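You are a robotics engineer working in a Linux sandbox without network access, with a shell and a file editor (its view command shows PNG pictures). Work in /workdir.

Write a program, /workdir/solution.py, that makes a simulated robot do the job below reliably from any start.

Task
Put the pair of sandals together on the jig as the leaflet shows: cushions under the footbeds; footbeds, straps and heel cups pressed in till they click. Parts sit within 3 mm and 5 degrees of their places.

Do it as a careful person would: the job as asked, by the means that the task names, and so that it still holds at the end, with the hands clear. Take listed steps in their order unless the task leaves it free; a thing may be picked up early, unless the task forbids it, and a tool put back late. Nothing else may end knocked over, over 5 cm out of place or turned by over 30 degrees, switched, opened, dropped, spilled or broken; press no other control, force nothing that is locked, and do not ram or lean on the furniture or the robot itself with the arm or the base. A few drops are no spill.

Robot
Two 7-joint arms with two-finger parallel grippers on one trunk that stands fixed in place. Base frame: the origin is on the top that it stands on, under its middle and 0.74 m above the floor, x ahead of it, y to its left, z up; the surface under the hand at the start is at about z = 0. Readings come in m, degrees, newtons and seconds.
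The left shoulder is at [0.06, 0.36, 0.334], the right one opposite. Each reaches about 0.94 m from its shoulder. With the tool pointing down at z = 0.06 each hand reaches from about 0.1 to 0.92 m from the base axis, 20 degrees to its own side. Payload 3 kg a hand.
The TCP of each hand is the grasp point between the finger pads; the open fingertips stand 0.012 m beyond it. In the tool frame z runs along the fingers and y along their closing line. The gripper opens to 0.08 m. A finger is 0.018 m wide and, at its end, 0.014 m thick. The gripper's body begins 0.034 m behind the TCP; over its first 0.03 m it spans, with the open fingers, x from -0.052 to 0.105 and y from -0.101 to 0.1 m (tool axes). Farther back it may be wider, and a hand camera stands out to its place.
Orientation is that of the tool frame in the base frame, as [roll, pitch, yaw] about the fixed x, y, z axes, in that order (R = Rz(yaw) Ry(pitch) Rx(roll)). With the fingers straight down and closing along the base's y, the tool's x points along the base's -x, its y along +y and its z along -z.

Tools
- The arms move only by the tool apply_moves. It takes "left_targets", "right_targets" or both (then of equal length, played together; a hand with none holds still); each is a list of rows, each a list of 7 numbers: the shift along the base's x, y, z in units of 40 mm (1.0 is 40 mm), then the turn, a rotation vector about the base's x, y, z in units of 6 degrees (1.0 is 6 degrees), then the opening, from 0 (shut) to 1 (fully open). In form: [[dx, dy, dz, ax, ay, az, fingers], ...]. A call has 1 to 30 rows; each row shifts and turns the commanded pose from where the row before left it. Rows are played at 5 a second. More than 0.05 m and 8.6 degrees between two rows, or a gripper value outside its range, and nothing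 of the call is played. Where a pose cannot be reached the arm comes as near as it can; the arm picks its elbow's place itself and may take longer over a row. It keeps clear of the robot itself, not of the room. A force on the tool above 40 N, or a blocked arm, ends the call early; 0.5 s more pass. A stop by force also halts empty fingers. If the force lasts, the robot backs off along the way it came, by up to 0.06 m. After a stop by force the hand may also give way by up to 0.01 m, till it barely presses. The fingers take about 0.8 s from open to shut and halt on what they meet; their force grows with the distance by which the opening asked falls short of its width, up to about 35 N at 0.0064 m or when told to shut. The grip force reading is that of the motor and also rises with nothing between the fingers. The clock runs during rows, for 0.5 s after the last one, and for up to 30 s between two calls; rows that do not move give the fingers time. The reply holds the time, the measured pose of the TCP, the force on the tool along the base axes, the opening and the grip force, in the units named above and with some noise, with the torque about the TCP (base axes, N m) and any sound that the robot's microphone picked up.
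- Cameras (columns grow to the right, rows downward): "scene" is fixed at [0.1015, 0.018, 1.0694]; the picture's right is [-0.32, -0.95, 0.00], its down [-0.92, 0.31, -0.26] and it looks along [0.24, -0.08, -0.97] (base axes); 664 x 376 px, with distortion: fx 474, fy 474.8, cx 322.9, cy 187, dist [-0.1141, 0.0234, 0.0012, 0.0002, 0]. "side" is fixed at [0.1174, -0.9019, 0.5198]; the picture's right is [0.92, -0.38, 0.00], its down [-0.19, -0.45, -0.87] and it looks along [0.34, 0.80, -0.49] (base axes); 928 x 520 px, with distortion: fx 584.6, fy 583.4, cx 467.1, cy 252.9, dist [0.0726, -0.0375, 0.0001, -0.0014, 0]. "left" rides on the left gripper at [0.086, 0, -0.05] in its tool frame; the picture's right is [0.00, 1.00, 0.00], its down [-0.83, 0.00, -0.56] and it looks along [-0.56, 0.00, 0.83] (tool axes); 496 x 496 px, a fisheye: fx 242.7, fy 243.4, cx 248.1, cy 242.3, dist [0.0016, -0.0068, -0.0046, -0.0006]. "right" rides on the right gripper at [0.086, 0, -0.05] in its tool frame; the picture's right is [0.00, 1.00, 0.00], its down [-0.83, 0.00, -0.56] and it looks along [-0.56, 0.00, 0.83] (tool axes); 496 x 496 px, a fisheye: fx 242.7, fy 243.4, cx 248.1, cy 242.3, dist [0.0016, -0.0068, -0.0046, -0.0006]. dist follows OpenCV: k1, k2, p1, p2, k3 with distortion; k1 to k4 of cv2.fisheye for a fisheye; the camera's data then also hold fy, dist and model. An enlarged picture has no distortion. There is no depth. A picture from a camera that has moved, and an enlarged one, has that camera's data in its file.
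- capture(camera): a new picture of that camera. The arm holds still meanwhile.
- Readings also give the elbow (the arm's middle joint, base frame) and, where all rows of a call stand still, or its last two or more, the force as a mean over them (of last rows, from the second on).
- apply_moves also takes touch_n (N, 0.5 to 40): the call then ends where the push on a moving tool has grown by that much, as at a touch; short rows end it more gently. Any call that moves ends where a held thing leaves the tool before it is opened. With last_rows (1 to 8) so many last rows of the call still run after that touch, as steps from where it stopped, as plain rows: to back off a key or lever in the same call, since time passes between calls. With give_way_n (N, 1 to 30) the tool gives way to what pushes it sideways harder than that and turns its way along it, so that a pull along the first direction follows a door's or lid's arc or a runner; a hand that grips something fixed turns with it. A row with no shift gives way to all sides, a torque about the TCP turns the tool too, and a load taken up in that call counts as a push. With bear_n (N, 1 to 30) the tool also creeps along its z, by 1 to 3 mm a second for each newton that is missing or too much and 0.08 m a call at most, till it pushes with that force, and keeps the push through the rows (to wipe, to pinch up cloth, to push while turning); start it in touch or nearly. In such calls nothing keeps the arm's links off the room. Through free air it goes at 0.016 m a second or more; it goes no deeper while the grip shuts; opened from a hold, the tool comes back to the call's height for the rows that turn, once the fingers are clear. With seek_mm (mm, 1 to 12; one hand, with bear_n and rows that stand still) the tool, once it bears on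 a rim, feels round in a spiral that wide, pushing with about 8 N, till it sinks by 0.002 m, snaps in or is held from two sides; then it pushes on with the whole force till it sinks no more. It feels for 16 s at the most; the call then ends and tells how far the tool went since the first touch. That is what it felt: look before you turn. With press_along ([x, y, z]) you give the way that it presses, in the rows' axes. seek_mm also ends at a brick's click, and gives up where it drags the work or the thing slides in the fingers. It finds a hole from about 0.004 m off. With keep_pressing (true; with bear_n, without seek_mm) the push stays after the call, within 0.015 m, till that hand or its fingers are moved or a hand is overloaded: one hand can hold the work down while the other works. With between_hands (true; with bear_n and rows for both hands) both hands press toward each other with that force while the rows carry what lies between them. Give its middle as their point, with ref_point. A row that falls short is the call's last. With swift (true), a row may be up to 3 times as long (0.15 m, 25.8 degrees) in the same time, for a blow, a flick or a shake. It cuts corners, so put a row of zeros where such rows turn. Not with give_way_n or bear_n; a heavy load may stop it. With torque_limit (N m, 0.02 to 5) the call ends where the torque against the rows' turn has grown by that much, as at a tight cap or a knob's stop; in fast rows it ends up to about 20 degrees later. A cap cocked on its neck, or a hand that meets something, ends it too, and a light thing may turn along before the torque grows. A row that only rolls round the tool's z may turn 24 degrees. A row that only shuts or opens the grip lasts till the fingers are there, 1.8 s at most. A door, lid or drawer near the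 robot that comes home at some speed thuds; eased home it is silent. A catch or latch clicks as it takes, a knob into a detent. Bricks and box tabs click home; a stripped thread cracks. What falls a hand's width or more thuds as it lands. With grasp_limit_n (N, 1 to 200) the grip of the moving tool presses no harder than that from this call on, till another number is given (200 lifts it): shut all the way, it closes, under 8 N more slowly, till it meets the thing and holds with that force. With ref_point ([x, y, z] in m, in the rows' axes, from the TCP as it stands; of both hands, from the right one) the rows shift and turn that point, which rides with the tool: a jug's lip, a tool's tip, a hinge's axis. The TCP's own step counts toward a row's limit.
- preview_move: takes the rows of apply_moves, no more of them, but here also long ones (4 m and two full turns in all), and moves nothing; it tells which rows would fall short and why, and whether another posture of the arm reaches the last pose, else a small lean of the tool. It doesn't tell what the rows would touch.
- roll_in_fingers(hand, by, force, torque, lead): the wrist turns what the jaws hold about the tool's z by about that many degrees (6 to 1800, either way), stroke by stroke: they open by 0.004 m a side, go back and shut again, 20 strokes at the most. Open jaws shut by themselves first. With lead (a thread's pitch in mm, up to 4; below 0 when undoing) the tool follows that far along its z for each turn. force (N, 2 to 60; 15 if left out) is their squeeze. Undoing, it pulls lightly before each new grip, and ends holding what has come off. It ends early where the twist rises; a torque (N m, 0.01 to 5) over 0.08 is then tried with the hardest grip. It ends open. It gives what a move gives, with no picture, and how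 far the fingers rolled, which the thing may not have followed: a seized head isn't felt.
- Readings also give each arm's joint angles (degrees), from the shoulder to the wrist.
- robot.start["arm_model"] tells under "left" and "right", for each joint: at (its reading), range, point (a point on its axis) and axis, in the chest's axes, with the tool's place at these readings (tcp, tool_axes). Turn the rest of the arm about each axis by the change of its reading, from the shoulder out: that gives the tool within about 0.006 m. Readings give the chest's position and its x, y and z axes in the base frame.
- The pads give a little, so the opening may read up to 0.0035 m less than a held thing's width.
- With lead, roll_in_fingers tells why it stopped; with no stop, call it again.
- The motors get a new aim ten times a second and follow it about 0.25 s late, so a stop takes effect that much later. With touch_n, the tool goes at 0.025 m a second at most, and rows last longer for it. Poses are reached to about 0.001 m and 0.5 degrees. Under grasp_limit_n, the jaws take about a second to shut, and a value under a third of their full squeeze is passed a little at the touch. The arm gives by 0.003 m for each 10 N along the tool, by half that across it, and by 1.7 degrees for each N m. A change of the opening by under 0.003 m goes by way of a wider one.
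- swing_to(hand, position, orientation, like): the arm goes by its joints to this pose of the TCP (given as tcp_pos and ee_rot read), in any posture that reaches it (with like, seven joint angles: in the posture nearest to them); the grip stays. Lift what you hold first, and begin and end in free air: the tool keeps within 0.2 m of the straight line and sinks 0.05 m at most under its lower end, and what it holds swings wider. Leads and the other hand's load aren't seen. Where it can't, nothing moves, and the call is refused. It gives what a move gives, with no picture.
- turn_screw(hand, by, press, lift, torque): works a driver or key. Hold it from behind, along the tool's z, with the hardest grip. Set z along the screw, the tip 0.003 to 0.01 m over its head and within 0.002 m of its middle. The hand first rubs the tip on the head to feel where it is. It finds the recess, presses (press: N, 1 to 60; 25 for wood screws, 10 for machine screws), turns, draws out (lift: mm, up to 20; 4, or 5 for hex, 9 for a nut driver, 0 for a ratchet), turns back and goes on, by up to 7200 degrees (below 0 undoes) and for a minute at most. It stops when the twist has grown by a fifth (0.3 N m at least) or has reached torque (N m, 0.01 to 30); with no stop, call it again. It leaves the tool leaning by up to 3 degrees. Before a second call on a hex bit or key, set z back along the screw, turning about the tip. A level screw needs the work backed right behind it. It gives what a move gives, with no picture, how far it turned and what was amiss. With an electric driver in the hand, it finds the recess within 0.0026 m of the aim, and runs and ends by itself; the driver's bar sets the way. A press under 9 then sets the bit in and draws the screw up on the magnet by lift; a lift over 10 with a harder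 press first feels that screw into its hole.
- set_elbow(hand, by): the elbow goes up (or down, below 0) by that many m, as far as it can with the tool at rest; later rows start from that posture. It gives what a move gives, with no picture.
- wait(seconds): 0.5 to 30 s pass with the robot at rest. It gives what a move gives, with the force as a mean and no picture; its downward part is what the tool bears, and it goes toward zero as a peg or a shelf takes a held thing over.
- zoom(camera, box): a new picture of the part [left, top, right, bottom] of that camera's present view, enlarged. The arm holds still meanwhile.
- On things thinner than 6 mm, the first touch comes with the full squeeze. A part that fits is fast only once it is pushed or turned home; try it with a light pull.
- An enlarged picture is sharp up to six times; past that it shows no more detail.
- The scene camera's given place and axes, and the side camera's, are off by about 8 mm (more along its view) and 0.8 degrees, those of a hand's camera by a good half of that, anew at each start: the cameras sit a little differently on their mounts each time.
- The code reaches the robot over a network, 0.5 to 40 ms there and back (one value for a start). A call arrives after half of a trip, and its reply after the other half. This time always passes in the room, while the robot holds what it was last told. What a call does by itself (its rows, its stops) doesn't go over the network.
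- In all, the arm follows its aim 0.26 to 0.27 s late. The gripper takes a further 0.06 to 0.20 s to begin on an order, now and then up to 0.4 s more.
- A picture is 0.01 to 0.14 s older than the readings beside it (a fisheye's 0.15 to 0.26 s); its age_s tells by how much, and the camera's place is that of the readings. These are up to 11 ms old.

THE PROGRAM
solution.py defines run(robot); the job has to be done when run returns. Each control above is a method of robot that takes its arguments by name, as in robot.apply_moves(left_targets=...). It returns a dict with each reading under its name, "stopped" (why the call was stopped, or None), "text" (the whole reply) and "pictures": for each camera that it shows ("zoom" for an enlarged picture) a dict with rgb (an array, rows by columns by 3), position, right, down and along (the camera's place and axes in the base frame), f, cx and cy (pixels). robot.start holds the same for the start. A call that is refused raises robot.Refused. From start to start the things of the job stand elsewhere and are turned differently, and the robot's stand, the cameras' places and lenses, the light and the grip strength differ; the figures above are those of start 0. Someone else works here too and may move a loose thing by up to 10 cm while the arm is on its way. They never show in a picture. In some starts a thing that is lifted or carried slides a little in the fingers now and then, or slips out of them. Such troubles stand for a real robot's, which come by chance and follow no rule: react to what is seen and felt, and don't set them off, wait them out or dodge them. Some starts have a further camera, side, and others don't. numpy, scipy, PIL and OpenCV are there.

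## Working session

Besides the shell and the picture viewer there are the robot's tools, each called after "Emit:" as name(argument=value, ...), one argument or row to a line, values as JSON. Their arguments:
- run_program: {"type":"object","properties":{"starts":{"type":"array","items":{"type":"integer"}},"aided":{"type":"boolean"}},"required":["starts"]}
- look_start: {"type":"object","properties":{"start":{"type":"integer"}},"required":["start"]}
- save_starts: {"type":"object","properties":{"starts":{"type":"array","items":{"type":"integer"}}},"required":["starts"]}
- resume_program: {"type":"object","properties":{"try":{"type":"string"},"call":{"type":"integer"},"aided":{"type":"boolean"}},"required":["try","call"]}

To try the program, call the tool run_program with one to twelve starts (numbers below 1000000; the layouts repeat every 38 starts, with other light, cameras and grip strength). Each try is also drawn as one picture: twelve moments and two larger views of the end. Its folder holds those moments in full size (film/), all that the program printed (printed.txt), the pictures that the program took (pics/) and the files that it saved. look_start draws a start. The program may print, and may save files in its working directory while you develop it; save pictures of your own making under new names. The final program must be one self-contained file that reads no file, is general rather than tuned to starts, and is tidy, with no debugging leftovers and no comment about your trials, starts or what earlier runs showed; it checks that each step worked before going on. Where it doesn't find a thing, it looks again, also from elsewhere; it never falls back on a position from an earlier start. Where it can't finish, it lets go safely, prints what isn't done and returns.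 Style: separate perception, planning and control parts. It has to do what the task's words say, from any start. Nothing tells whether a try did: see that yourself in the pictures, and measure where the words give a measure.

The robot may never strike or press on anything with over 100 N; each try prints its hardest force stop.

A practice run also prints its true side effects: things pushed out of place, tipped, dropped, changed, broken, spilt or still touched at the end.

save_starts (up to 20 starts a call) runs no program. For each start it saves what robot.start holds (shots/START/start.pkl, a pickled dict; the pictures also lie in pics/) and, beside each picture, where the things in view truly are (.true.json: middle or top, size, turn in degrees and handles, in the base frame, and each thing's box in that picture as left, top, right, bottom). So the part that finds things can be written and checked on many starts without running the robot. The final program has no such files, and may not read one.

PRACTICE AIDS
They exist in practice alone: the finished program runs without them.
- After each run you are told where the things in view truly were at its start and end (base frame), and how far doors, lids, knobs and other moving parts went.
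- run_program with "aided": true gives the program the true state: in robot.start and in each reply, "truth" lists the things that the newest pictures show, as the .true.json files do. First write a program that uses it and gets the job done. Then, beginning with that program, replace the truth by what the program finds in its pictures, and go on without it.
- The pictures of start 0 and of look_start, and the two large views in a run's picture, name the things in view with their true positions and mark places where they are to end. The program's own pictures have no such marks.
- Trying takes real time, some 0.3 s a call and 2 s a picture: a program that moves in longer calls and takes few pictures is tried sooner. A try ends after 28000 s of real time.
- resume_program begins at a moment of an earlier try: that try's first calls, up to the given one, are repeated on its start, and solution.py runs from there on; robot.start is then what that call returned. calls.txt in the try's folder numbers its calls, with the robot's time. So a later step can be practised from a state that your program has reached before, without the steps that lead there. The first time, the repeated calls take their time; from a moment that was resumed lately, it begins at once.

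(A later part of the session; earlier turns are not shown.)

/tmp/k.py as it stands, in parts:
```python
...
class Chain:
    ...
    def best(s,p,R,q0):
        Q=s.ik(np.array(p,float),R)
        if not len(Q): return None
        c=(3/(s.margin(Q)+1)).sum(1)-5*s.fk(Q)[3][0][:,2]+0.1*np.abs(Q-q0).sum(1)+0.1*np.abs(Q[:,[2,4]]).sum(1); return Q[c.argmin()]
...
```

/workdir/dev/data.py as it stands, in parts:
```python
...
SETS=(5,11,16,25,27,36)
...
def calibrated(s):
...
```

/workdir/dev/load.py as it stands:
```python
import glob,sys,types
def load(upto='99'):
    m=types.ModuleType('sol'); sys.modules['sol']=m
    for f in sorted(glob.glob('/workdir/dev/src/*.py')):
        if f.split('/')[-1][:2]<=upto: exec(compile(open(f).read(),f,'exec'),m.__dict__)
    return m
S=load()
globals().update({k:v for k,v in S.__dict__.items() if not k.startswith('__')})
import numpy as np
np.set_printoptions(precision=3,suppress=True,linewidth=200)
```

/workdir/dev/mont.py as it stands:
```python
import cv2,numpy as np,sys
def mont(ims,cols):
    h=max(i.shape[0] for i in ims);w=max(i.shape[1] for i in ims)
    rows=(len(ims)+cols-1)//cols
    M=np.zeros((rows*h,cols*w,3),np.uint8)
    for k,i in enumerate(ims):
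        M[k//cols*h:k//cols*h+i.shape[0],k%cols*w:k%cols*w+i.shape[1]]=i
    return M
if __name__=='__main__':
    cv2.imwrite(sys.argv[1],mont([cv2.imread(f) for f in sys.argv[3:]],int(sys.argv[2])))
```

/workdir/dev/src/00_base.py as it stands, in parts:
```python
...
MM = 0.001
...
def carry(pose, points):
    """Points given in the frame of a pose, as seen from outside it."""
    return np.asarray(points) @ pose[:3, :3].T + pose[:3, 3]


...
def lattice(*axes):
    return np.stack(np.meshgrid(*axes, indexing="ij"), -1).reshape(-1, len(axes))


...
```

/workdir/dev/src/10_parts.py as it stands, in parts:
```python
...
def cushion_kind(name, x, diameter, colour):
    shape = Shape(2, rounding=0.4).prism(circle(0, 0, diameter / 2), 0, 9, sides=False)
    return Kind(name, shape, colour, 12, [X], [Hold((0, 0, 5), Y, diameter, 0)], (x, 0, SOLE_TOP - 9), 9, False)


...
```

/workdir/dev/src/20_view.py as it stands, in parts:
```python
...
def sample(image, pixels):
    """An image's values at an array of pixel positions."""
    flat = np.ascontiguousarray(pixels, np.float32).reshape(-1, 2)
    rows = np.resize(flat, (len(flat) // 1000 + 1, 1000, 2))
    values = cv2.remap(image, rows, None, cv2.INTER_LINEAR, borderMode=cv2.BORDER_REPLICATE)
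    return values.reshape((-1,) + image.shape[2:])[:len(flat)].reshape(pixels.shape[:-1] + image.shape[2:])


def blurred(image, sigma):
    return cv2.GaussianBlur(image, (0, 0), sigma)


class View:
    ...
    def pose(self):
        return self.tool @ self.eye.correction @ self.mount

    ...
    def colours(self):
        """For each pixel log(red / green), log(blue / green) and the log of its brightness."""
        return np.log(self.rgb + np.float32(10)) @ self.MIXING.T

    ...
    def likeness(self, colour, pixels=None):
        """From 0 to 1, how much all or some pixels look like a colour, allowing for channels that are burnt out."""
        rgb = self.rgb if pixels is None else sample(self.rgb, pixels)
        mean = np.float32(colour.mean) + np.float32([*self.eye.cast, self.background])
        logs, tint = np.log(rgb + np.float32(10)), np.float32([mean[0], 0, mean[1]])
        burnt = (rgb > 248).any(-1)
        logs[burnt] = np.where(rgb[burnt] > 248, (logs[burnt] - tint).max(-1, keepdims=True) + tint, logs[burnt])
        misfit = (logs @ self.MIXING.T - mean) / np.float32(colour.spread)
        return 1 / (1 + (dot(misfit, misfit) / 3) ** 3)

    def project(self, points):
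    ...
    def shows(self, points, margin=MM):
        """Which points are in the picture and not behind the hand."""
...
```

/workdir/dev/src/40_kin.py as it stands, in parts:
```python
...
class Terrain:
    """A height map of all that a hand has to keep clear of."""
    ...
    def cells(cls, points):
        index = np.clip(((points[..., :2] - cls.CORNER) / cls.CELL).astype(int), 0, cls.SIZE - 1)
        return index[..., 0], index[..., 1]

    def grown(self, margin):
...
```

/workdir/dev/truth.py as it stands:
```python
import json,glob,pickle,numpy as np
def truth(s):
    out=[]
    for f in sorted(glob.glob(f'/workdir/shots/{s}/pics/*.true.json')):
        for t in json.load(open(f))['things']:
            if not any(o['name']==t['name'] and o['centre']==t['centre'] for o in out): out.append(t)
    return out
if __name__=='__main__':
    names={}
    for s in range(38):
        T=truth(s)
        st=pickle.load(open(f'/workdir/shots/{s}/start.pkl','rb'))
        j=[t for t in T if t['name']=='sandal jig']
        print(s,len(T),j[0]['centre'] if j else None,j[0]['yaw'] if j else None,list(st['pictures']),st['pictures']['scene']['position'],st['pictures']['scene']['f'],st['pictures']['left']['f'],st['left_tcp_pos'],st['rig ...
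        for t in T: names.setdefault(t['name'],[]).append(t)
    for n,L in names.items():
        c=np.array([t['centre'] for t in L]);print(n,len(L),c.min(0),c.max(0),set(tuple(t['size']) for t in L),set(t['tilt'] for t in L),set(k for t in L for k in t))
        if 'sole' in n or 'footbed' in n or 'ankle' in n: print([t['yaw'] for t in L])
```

View /workdir/pics/m1.png

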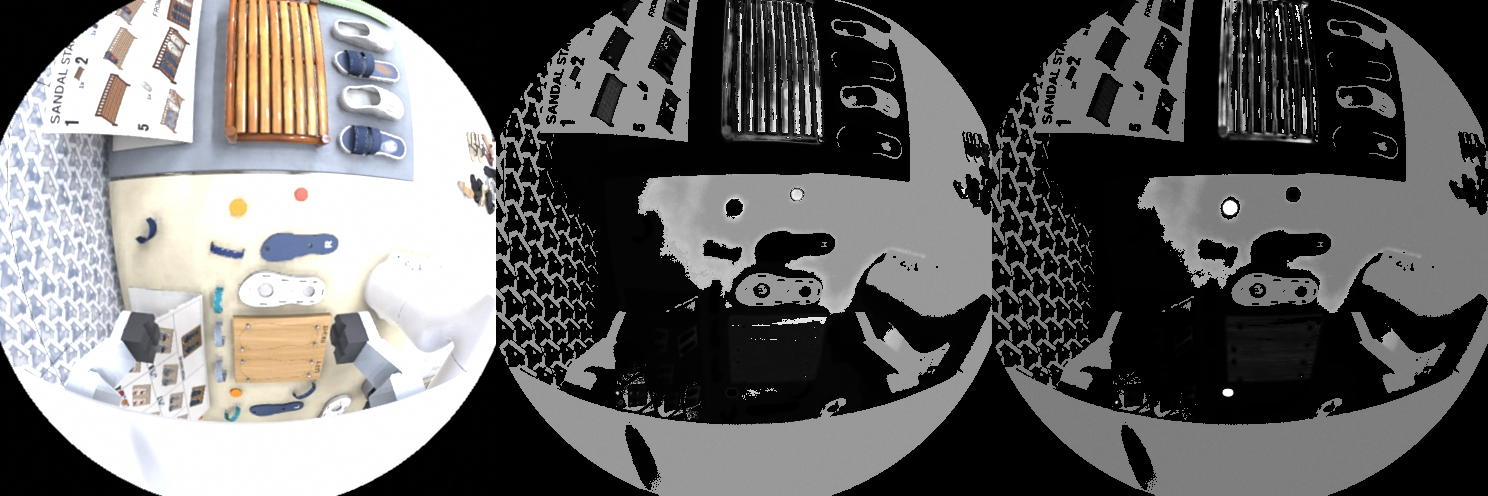

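```bash
cd /workdir/dev; python - <<'E'
s=open('src/20_view.py').read()
a="        logs[burnt] = np.where(rgb[burnt] > 248, (logs[burnt] - tint).max(-1, keepdims=True) + tint, logs[burnt])\n"
assert a in s
s=s.replace(a,"""        levels = logs[burnt] - tint
        logs[burnt] += (rgb[burnt] > 248) * np.minimum(levels.max(-1, keepdims=True) - levels, 0.3)
""")
open('src/20_view.py','w').write(s)
s=open('src/10_parts.py').read()
s=s.replace("colour, 12, [X], [Hold","colour, 12, [], [Hold")
open('src/10_parts.py','w').write(s)
E
cat > src/26_stereo.py <<'E'


def relief(views):
    """Points on all that stands up from the table, from pictures taken a few centimetres apart.

    The pictures are laid on level planes, one height after the other; a point lies where they agree best.
    """
    lens, fine = views[0].pose[:3, 3], 8
    xs, ys = np.arange(-0.16, 1.3, 0.016), lens[1] + np.arange(-0.32, 0.32, 0.016)
    ground = lattice(xs, ys, [0]).reshape(len(xs), len(ys), 3)
    heights = lens[2] - 1 / np.linspace(1 / (lens[2] + 0.02), 1 / (lens[2] - 0.32), 150)

    def refined(grid):
        return cv2.resize(np.float32(grid), None, fx=fine, fy=fine)

    images = [blurred(view.colours[..., 2], 0.6) for view in views]
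    images = [image - blurred(image, 2.5) for image in images]
    costs = []
    for height in heights:
        plane = lens + (ground - lens) * (1 - height / lens[2])
        first, *rest = [cv2.remap(image, refined(view.project(plane)), None, cv2.INTER_LINEAR)
                        for view, image in zip(views, images)]
        costs.append(blurred(sum(np.abs(first - other) for other in rest), 2)[::2, ::2] / len(rest))
    costs, ground = np.array(costs) + 0.003, refined(ground)[::2, ::2]
    height, least = np.float32(heights)[costs.argmin(0)], costs.min(0)
    texture = np.abs(sample(images[0], views[0].project(ground)))
    sure = (least < 0.45 * np.median(costs[::5], axis=0)) & (least < 0.7 * costs[heights < 0.008].min(0))
    sure &= (texture > 0.8 * blurred(texture, 1.5)) & (np.abs(height - cv2.medianBlur(height, 5)) < 0.006)
    points = lens + (ground[sure] - lens) * (1 - height[sure, None] / lens[2])
    points = points[np.all([view.shows(points, 4 * MM) for view in views], axis=0)]
    return points[cKDTree(points).query_ball_point(points, 0.014, return_length=True) > 7]
E
cat > t_stereo.py <<'E'
from data import *
from mont import mont
import time
ims=[]
for s in SETS:
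    V,eyes,T=calibrated(s); t0=time.time(); P=[]
    F=[v for v in V if v.tag.startswith('fish')]
    for i in range(0,len(F),3): P.append(relief(F[i:i+3]))
    P=np.concatenate(P); print(s,len(P),time.time()-t0)
    H=Terrain(P).grown(.004); im=cv2.applyColorMap((np.sqrt(H.clip(0,.3)/.3)*255).astype(np.uint8),cv2.COLORMAP_TURBO); im[H<=0]=0
    for t in T: im[Terrain.cells(carry(t.pose,t.kind.shape.edges[:,0]))]=255
    j=Terrain.cells(T[0].middle)[1]; ims.append(im[100:570,max(0,j-330):j+330][::-1,::-1])
cv2.imwrite('/workdir/pics/m1.png',mont(ims,3))
E
python t_stereo.py
```

```text
5 76216 2.980452299118042
11 74031 3.2402236461639404
16 60618 2.5036697387695312
25 64391 2.5935914516448975
27 60448 2.540411949157715
36 64618 2.604560136795044
```

View /workdir/pics/m1.png

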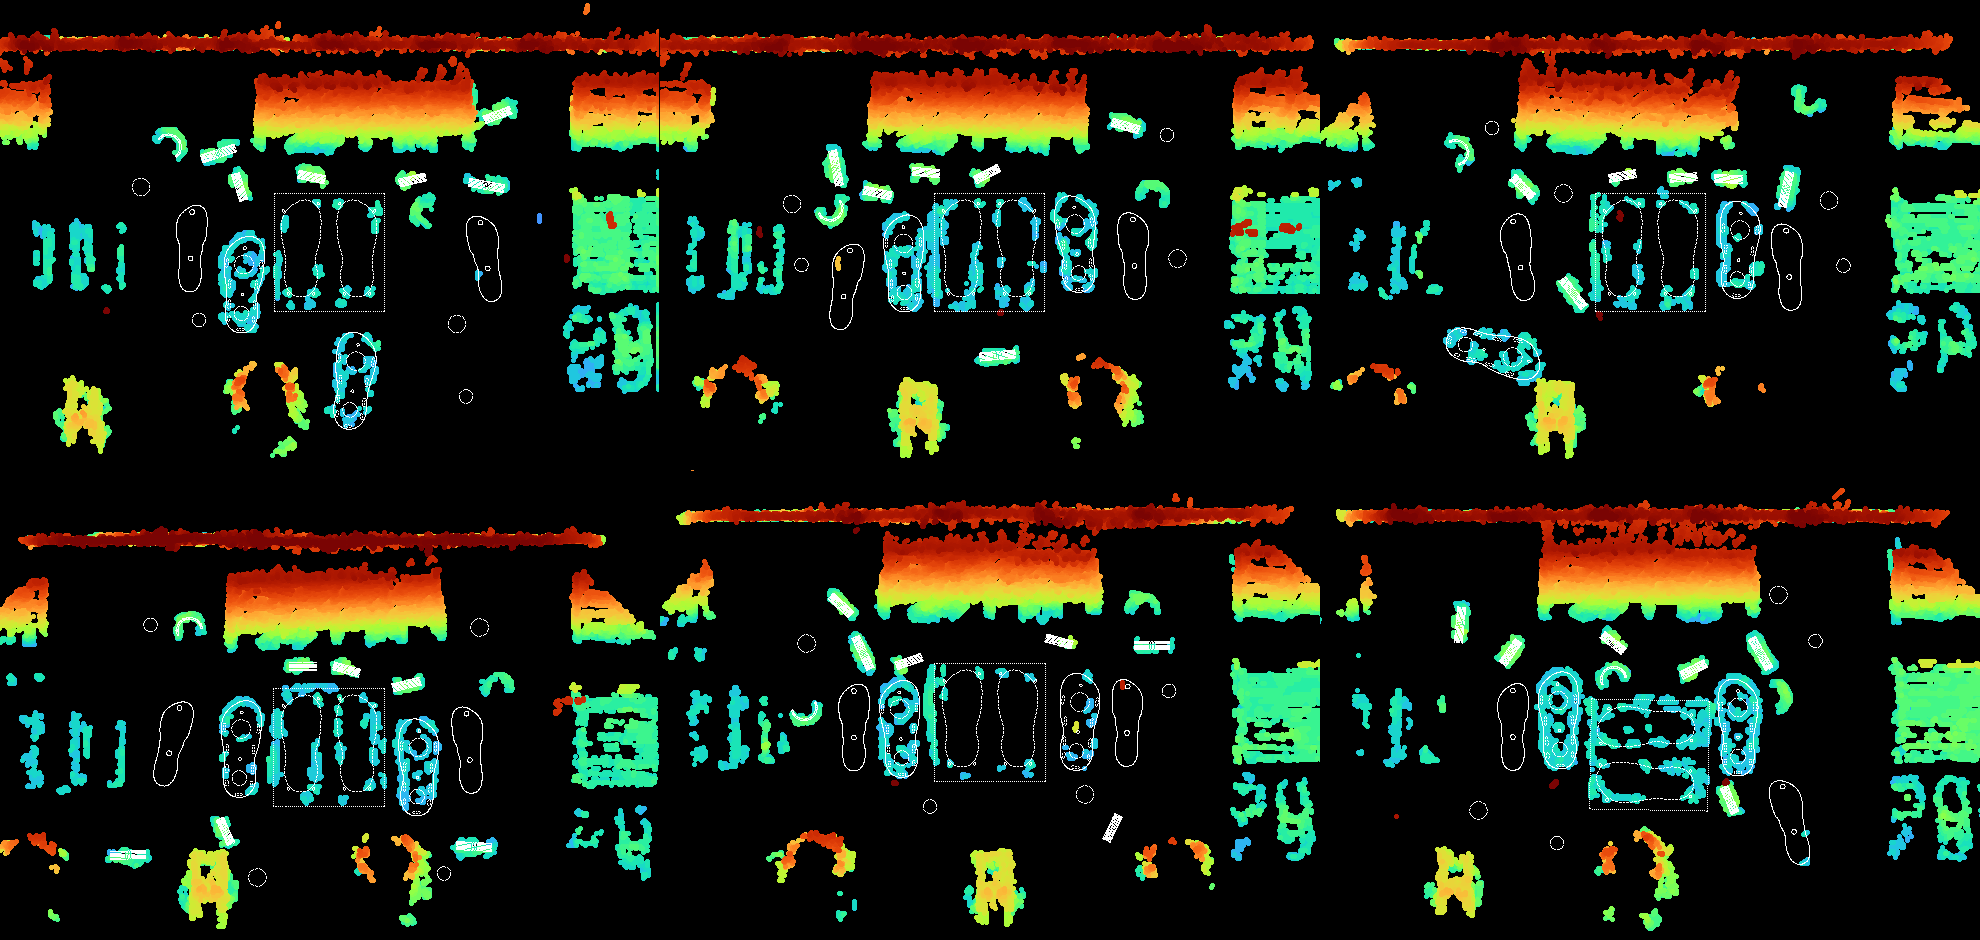

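```bash
cd /workdir/dev; cat lib0.py; cat exp2.py | head -70; tail -42 ../runs/011_start0/printed.txt | cut -c1-260
```

```text
import numpy as np, cv2, time, os, pickle
from scipy.spatial.transform import Rotation as Rot
def Rz(a): return Rot.from_euler('z',a,degrees=True).as_matrix()
def Ry(a): return Rot.from_euler('y',a,degrees=True).as_matrix()
def Rx(a): return Rot.from_euler('x',a,degrees=True).as_matrix()
DOWN=np.diag([-1.,1,-1])
class B:
    def __init__(s,robot):
        s.r=robot; s.last=robot.start; s.op={'left':1,'right':1}; s.log=[]
    def pose(s,h):
        return np.array(s.last[h+'_tcp_pos']),Rot.from_euler('xyz',s.last[h+'_ee_rot'],degrees=True).as_matrix()
    def show(s,h,tag=''):
        l=s.last; print(tag,l['time'],l[h+'_tcp_pos'],l[h+'_ee_rot'],l[h+'_wrist_force'],l[h+'_wrist_torque'],l[h+'_opening'],l[h+'_grasp_force'],l['stopped'])
    def rows(s,h,rows,**k):
        s.last=s.r.apply_moves(**{h+'_targets':[list(map(float,r)) for r in rows]},**k); return s.last
    def move(s,h,p,R,step=0.04,hold=0,**k):
        p0,R0=s.pose(h); d=np.array(p)-p0; w=Rot.from_matrix(R@R0.T).as_rotvec(degrees=True)
        n=int(max(1,np.ceil(np.linalg.norm(d)/step),np.ceil(np.linalg.norm(w)/8)))
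        rows=[[*(d/n/0.04),*(w/n/6),s.op[h]]]*n+[[0]*6+[s.op[h]]]*hold
        while rows: s.rows(h,rows[:30],**k); rows=rows[30:]
        return s.last
    def cap(s,c):
        r=s.r.capture(camera=c); return r['pictures'][c]
    def zoom(s,c,box):
        r=s.r.zoom(camera=c,box=[int(b) for b in box]); return r['pictures']['zoom']
CAMP=np.array([0.086,0,-0.051]); CAMR=np.array([[0,1,0],[-0.8262,0,-0.5634],[-0.5634,0,0.8262]]).T
def fish(P,pos,Rc,c):
    q=(np.atleast_2d(P)-pos)@Rc; r=np.hypot(q[:,0],q[:,1]); th=np.arctan2(r,q[:,2]); k=c['dist']
    d=th*(1+k[0]*th**2+k[1]*th**4+k[2]*th**6+k[3]*th**8)/np.maximum(r,1e-9)
    return np.c_[c['f']*q[:,0]*d+c['cx'],c['fy']*q[:,1]*d+c['cy']]
def shot(b,h,centre,rad,tag):
    p,R=b.pose(h); pos=p+R@CAMP; Rc=R@CAMR
    uv=fish(np.array(centre),pos,Rc,b.r.start['pictures'][h])[0]; s=243*rad/np.linalg.norm(pos-centre)
    pic=b.zoom(h,np.clip([uv[0]-s,uv[1]-s,uv[0]+s,uv[1]+s],0,496))
    b.log.append(dict(tag=tag,hand=h,pic=pic,tcp=p,R=R,op=b.last[h+'_opening']))
def look(b,h,target,az,tilt,dist):
    R=Rz(az)@DOWN@Ry(tilt); pos=np.array(target)-dist*(R@CAMR[:,2]); p=pos-R@CAMP
    p0,R0=b.pose(h)
    b.move(h,[p0[0],p0[1],max(p0[2],0.17)],R0)
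    try: b.last=b.r.swing_to(hand=h,position=[p[0],p[1],max(p[2],0.17)],orientation=list(Rot.from_matrix(R).as_euler('xyz',degrees=True)))
    except b.r.Refused as e: print('refused',e); return False
    b.move(h,p,R,hold=4); b.show(h,f'look {target} {az} {tilt} {p.round(4)}'); print(b.last[h+'_joint angles']); return True
def job2(a,name,g,gy,t,ty,w,hover,press,off=(0,0)):
    print('==',name);Z=np.array([0,0,1.]);g=np.array(g);t=np.array(t);Rg=Rz(gy)@DOWN;Rt=Rz(ty)@DOWN
    say=a.say; a.say=lambda *x:None
    a.op[a.h]=min(1,(w+.014)/.08);a.go([*g[:2],.14],Rg,step=.04);a.go(g,hold=1);a.align(g,Rg);a.say=say;a.grip(0);a.zoom(a.h,[140,190,356,406]);a.say=lambda *x:None
    a.go([*g[:2],.15]);a.go([*t[:2],.15],Rt,step=.04);a.go(t+hover*Z,hold=2);a.align(t+hover*Z,Rt);a.say=say;a.say('hover',(t,Rt));a.zoom(a.h,[140,190,356,406])
    if press<0: return
    a.go(a.cmd[0]-(hover+.003)*Z,step=.002,touch_n=4,tag='touch',ref=(t,Rt));a.zoom(a.h,[140,190,356,406])
    for i in range(press):
        a.go(a.cmd[0]-.0015*Z,hold=2,tag='press',ref=(t,Rt))
        if abs(a.last[a.h+'_wrist_force'][2])>25:break
    a.zoom(a.h,[140,190,356,406])
    a.go([*a.cmd[0][:2],a.pose(a.h)[0][2]],tag='relax',ref=(t,Rt))
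    a.grip(min(.08,w+.01));a.go([*t[:2],.15]);a.zoom(a.h,[140,140,356,356])
== bed
  81.3 grip       e [0.49 0.01 0.9 ] [ 0.11 -0.09 -0.2 ] F [-0.02, 0.01, 0.39] [-0.02, 0.03, -0.04] 0.0414 34.6  []
  90.2 hover      e [-0.2  0.5 11.4] [ 0.  -0.1  0.1] F [-0.1, -0.8, -0.7] [0.01, 0.0, 0.01] 0.0415 33.9  []
  92.3 touch      e [-1.1  0.5  1.1] [ 0.  -0.1  0.1] F [0.0, 0.5, -1.2] [0.0, 0.0, 0.01] 0.0415 34.9 stopped in row 7 (left hand): the force on the tool changed by as much ['heard: snap']
  93.5 press      e [-1.   0.5  0.8] [ 0.  -0.2  0.1] F [-1.14, -1.41, 2.7] [-0.01, -0.09, 0.01] 0.0415 34.6  []
  94.6 press      e [-0.9  0.5  0.8] [ 0.  -0.2  0.1] F [-1.47, 1.39, 5.85] [0.03, -0.09, -0.04] 0.0415 34.2  []
  95.8 press      e [-0.9  0.5  0.8] [ 0.  -0.2  0.1] F [-3.3, 2.26, 11.65] [0.02, -0.06, 0.01] 0.0415 33.9  []
  96.9 press      e [-0.8  0.5  0.8] [ 0.  -0.2  0.1] F [-4.15, 0.63, 14.72] [0.09, -0.06, -0.02] 0.0415 34.3  []
  98.1 press      e [-0.7  0.4  0.8] [ 0.  -0.2  0.1] F [-5.52, 1.65, 20.27] [0.1, -0.04, 0.04] 0.0415 34.4  []
  99.2 press      e [-0.6  0.4  0.8] [ 0.  -0.2  0.1] F [-6.34, 4.22, 23.74] [0.12, -0.06, -0.02] 0.0415 34.6  []
 100.4 press      e [-0.6  0.3  0.7] [ 0.  -0.2  0.1] F [-3.71, 3.56, 25.9] [0.11, 0.0, -0.04] 0.0415 34.5  []
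 101.2 relax      e [-0.5  0.1  0.9] [ 0.  -0.1  0.1] F [0.5, 0.3, 0.9] [0.04, -0.03, 0.01] 0.0415 34.2  []
 102.1 grip       e [ 0.6 -0.4  0.2] [0. 0. 0.] F [-0.23, 0.09, 0.21] [0.01, -0.03, -0.02] 0.0515 0.0  []
 103.7 go         e [1.2 0.6 0.2] [ 0.  -0.1  0. ] F [-0.4, 0.6, -0.3] [0.02, -0.01, -0.02] 0.0515 0.1  []
== instep
 109.8 grip       e [0.77 0.45 1.3 ] [-0.2   0.11 -0.1 ] F [0.02, 0.3, 0.23] [-0.01, 0.03, 0.03] 0.0548 34.8  []
 118.3 hover      e [-0.4 -0.6 15. ] [ 0.3 -0.1 -0.4] F [0.1, -0.1, -0.6] [0.01, -0.02, -0.02] 0.0548 35.1  []
 120.6 touch      e [-0.3 -0.3  1.8] [ 0.2 -0.1 -0.4] F [0.2, 0.5, 0.0] [0.03, 0.03, 0.0] 0.0548 35.1 stopped in row 8 (left hand): the force on the tool changed by as much ['heard: snap']
 121.8 press      e [-0.3 -0.3  1.6] [ 0.1 -0.  -0.4] F [-0.31, 0.68, 2.21] [-0.11, 0.04, -0.01] 0.0548 34.7  []
 122.9 press      e [-0.3 -0.3  1.5] [-0.1  0.  -0.4] F [-1.01, 1.85, 5.92] [-0.17, 0.04, -0.02] 0.0548 35.5  []
 124.1 press      e [-0.2 -0.2  1.4] [-0.2  0.  -0.4] F [-1.74, 2.37, 8.57] [-0.22, 0.08, -0.06] 0.0548 35.2  []
 125.2 press      e [-0.2 -0.3  1.4] [-0.2  0.  -0.4] F [-2.5, 2.86, 11.7] [-0.17, 0.08, -0.06] 0.0548 35.1  []
 126.4 press      e [-0.2 -0.3  1.4] [-0.2  0.  -0.4] F [-3.81, 4.02, 17.6] [-0.16, 0.08, -0.05] 0.0548 35.1  []
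 127.5 press      e [-0.1 -0.4  1.4] [-0.2  0.  -0.4] F [-5.61, 5.42, 23.8] [-0.15, 0.12, -0.03] 0.0548 35.1  []
 128.7 press      e [-0.1 -0.4  1.4] [-0.2  0.  -0.4] F [-5.8, 6.02, 26.59] [-0.09, 0.15, 0.0] 0.0548 34.8  []
 129.4 relax      e [-1.  -0.7  3.1] [ 0.1 -0.1 -0.4] F [-0.4, -0.4, -0.8] [-0.04, 0.01, 0.02] 0.0548 34.7  ['heard: pop']
 130.4 grip       e [-0.6 -0.3  1.5] [-0.2  0.   0.1] F [-0.01, -0.16, 0.06] [-0.02, -0.04, -0.03] 0.0658 0.1  []
 132.0 go         e [-0.3  1.7  1.6] [-0.2  0.   0.1] F [-0.3, 0.4, 0.1] [0.0, 0.02, 0.03] 0.0658 0.1  []
```

```bash
cd /workdir/dev; sed -n 1,45p exp1.py | cut -c1-330; grep -h -o "stopped[^\[]*" ../runs/*/printed.txt | sed 's/[0-9]\+/N/g' | sort | uniq -c | cut -c1-250; python - <<'E'
import pickle
st=pickle.load(open('/workdir/shots/0/start.pkl','rb')); print(list(st))
E
```

```text
np.set_printoptions(precision=2,suppress=True,linewidth=200)
class A(B):
    def __init__(s,robot,h):
        B.__init__(s,robot); s.h=h; s.c=Chain(pickle.load(open('/workdir/shots/0/start.pkl','rb')),h); s.cmd=s.pose(h)
    def say(s,tag,ref=None):
        l=s.last;h=s.h;p,R=s.pose(h);ref=ref or s.cmd
        extra=[x for x in l['text'].split('\n') if not x.startswith(('left','right_','right joints','chest','time'))]
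        print(f"{l['time']:6.1f} {tag:10s} e",(p-ref[0])*1e3,Rot.from_matrix(R@ref[1].T).as_rotvec(degrees=True),'F',l.get(h+'_mean force',l[h+'_wrist_force']),l[h+'_wrist_torque'],l[h+'_opening'],l[h+'_grasp_force'],(l['stopped'] or '')[:70],[e for e in extra if not e.startswith('stopped')])
    def swing(s,p,R,low=None):
        q0=np.radians(s.last[s.h+'_joint angles'])*s.c.sign
        q=s.c.best(p if low is None else low,R,q0); Q=s.c.ik(np.array(p),R); q=Q[(np.abs(Q-q).sum(1)+(3/(s.c.margin(Q)+1)).sum(1)).argmin()]
        o=list(Rot.from_matrix(R).as_euler('xyz',degrees=True))
        try: s.last=s.r.swing_to(hand=s.h,position=list(map(float,p)),orientation=o,like=list(np.degrees(q)*s.c.sign))
        except s.r.Refused:
            P=s.c.fk(np.linspace(q0,q,20))[-1][0]; print('REFUSED; line zmin',P[:,2].min(),P[0],P[10],P[-1])
            s.last=s.r.swing_to(hand=s.h,position=list(map(float,p)),orientation=o)
        s.cmd=(np.array(p),R); s.say('swing'); print('   ',np.degrees(q),s.last[s.h+'_joint angles'])
    def go(s,p,R=None,step=.02,hold=0,tag='go',ref=None,**k):
        p0,R0=s.cmd; R=R0 if R is None else R; d=np.array(p)-p0; w=Rot.from_matrix(R@R0.T).as_rotvec(degrees=True)
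        n=int(max(1,np.ceil(np.linalg.norm(d)/step),np.ceil(np.linalg.norm(w)/8)))
        s.rows(s.h,[[*(d/n/0.04),*(w/n/6),s.op[s.h]]]*n+[[0]*6+[s.op[s.h]]]*hold,**k); s.cmd=(np.array(p),R); s.say(tag,ref)
        if s.last['stopped']: s.cmd=s.pose(s.h)
    def grip(s,w,**k): s.op[s.h]=w/.08; s.go(s.cmd[0],tag='grip',**k)
    def align(s,p,R):
        for i in range(4):
            e=p-s.pose(s.h)[0]
            if np.linalg.norm(e[:2])<.0004: break
            s.go(s.cmd[0]+.7*e*[1,1,0],tag='align',ref=(p,R))
def job(a,name,g,gy,t,ty,w,hover,press):
    print('==',name);Z=np.array([0,0,1.]);g=np.array(g);t=np.array(t);Rg=Rz(gy)@DOWN;Rt=Rz(ty)@DOWN
    a.swing(g+.1*Z,Rg,g);a.op[a.h]=min(1,(w+.014)/.08);a.go(g,hold=1);a.align(g,Rg);a.grip(0);a.zoom(a.h,[140,190,356,406])
    a.go(g+.11*Z);a.zoom(a.h,[140,190,356,406]);a.swing(t+.08*Z,Rt,t);a.go(t+hover*Z,hold=2);a.align(t+hover*Z,Rt);a.zoom(a.h,[140,190,356,406])
    a.go(a.cmd[0]-(hover+.003)*Z,step=.002,touch_n=4,tag='touch',ref=(t,Rt));a.zoom(a.h,[140,190,356,406])
    for i in range(press):
        a.go(a.cmd[0]-.0015*Z,hold=2,tag='press',ref=(t,Rt))
        if abs(a.last[a.h+'_wrist_force'][2])>25:break
    a.zoom(a.h,[140,190,356,406])
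    a.go([*a.cmd[0][:2],a.pose(a.h)[0][2]],tag='relax',ref=(t,Rt))
    a.grip(min(.08,w+.01));a.go(t+.09*Z);a.zoom(a.h,[140,140,356,356])
      2 stopped in row N (left hand): it sank and bears again, or is held from 
      2 stopped in row N (left hand): it sank and bears again, or is held from two sides; the commanded pose is now the measured one
      6 stopped in row N (left hand): the force on the tool changed by as much 
      3 stopped in row N (left hand): the force on the tool changed by as much as was asked; the commanded pose now lies on the row's line, as far along as the tool got 
      3 stopped in row N (left hand): the force on the tool changed by as much as was asked; the commanded pose now lies on the row's line, as far along as the tool got"]
      1 stopped in row N (right hand): the force on the tool changed by as much as was asked; the commanded pose now lies on the row's line, as far along as the tool got 
      1 stopped in row N (right hand): the force on the tool changed by as much as was asked; the commanded pose now lies on the row's line, as far along as the tool got"]
      6 stopped', 'text', 'N.N times; it has an f, cx and cy of its own', 'pictures'] {'position': array(
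      1 stopped', 'text', 'right hand would fall short', 'pictures']
      1 stopped', 'text', 'taken', 'pictures']
      1 stopped', 'text', 'time', 'left_tcp_pos', 'left_ee_rot', 'left_wrist_force', 'left_wrist_torque', 'left_opening', 'left_grasp_force', 'left_joint angles', 'left_elbow', 'right_tcp_pos', 'right_ee_rot', 'right_wrist_force', 'right_wrist_torque
['stopped', 'text', 'time', 'left_tcp_pos', 'left_ee_rot', 'left_wrist_force', 'left_wrist_torque', 'left_opening', 'left_grasp_force', 'left_joint angles', 'left_elbow', 'right_tcp_pos', 'right_ee_rot', 'right_wrist_force', 'right_wrist_torque', 'right_opening', 'right_grasp_force', 'right_joint angles', 'right_elbow', 'chest position', 'chest axes', 'pictures', 'arm_model']
```

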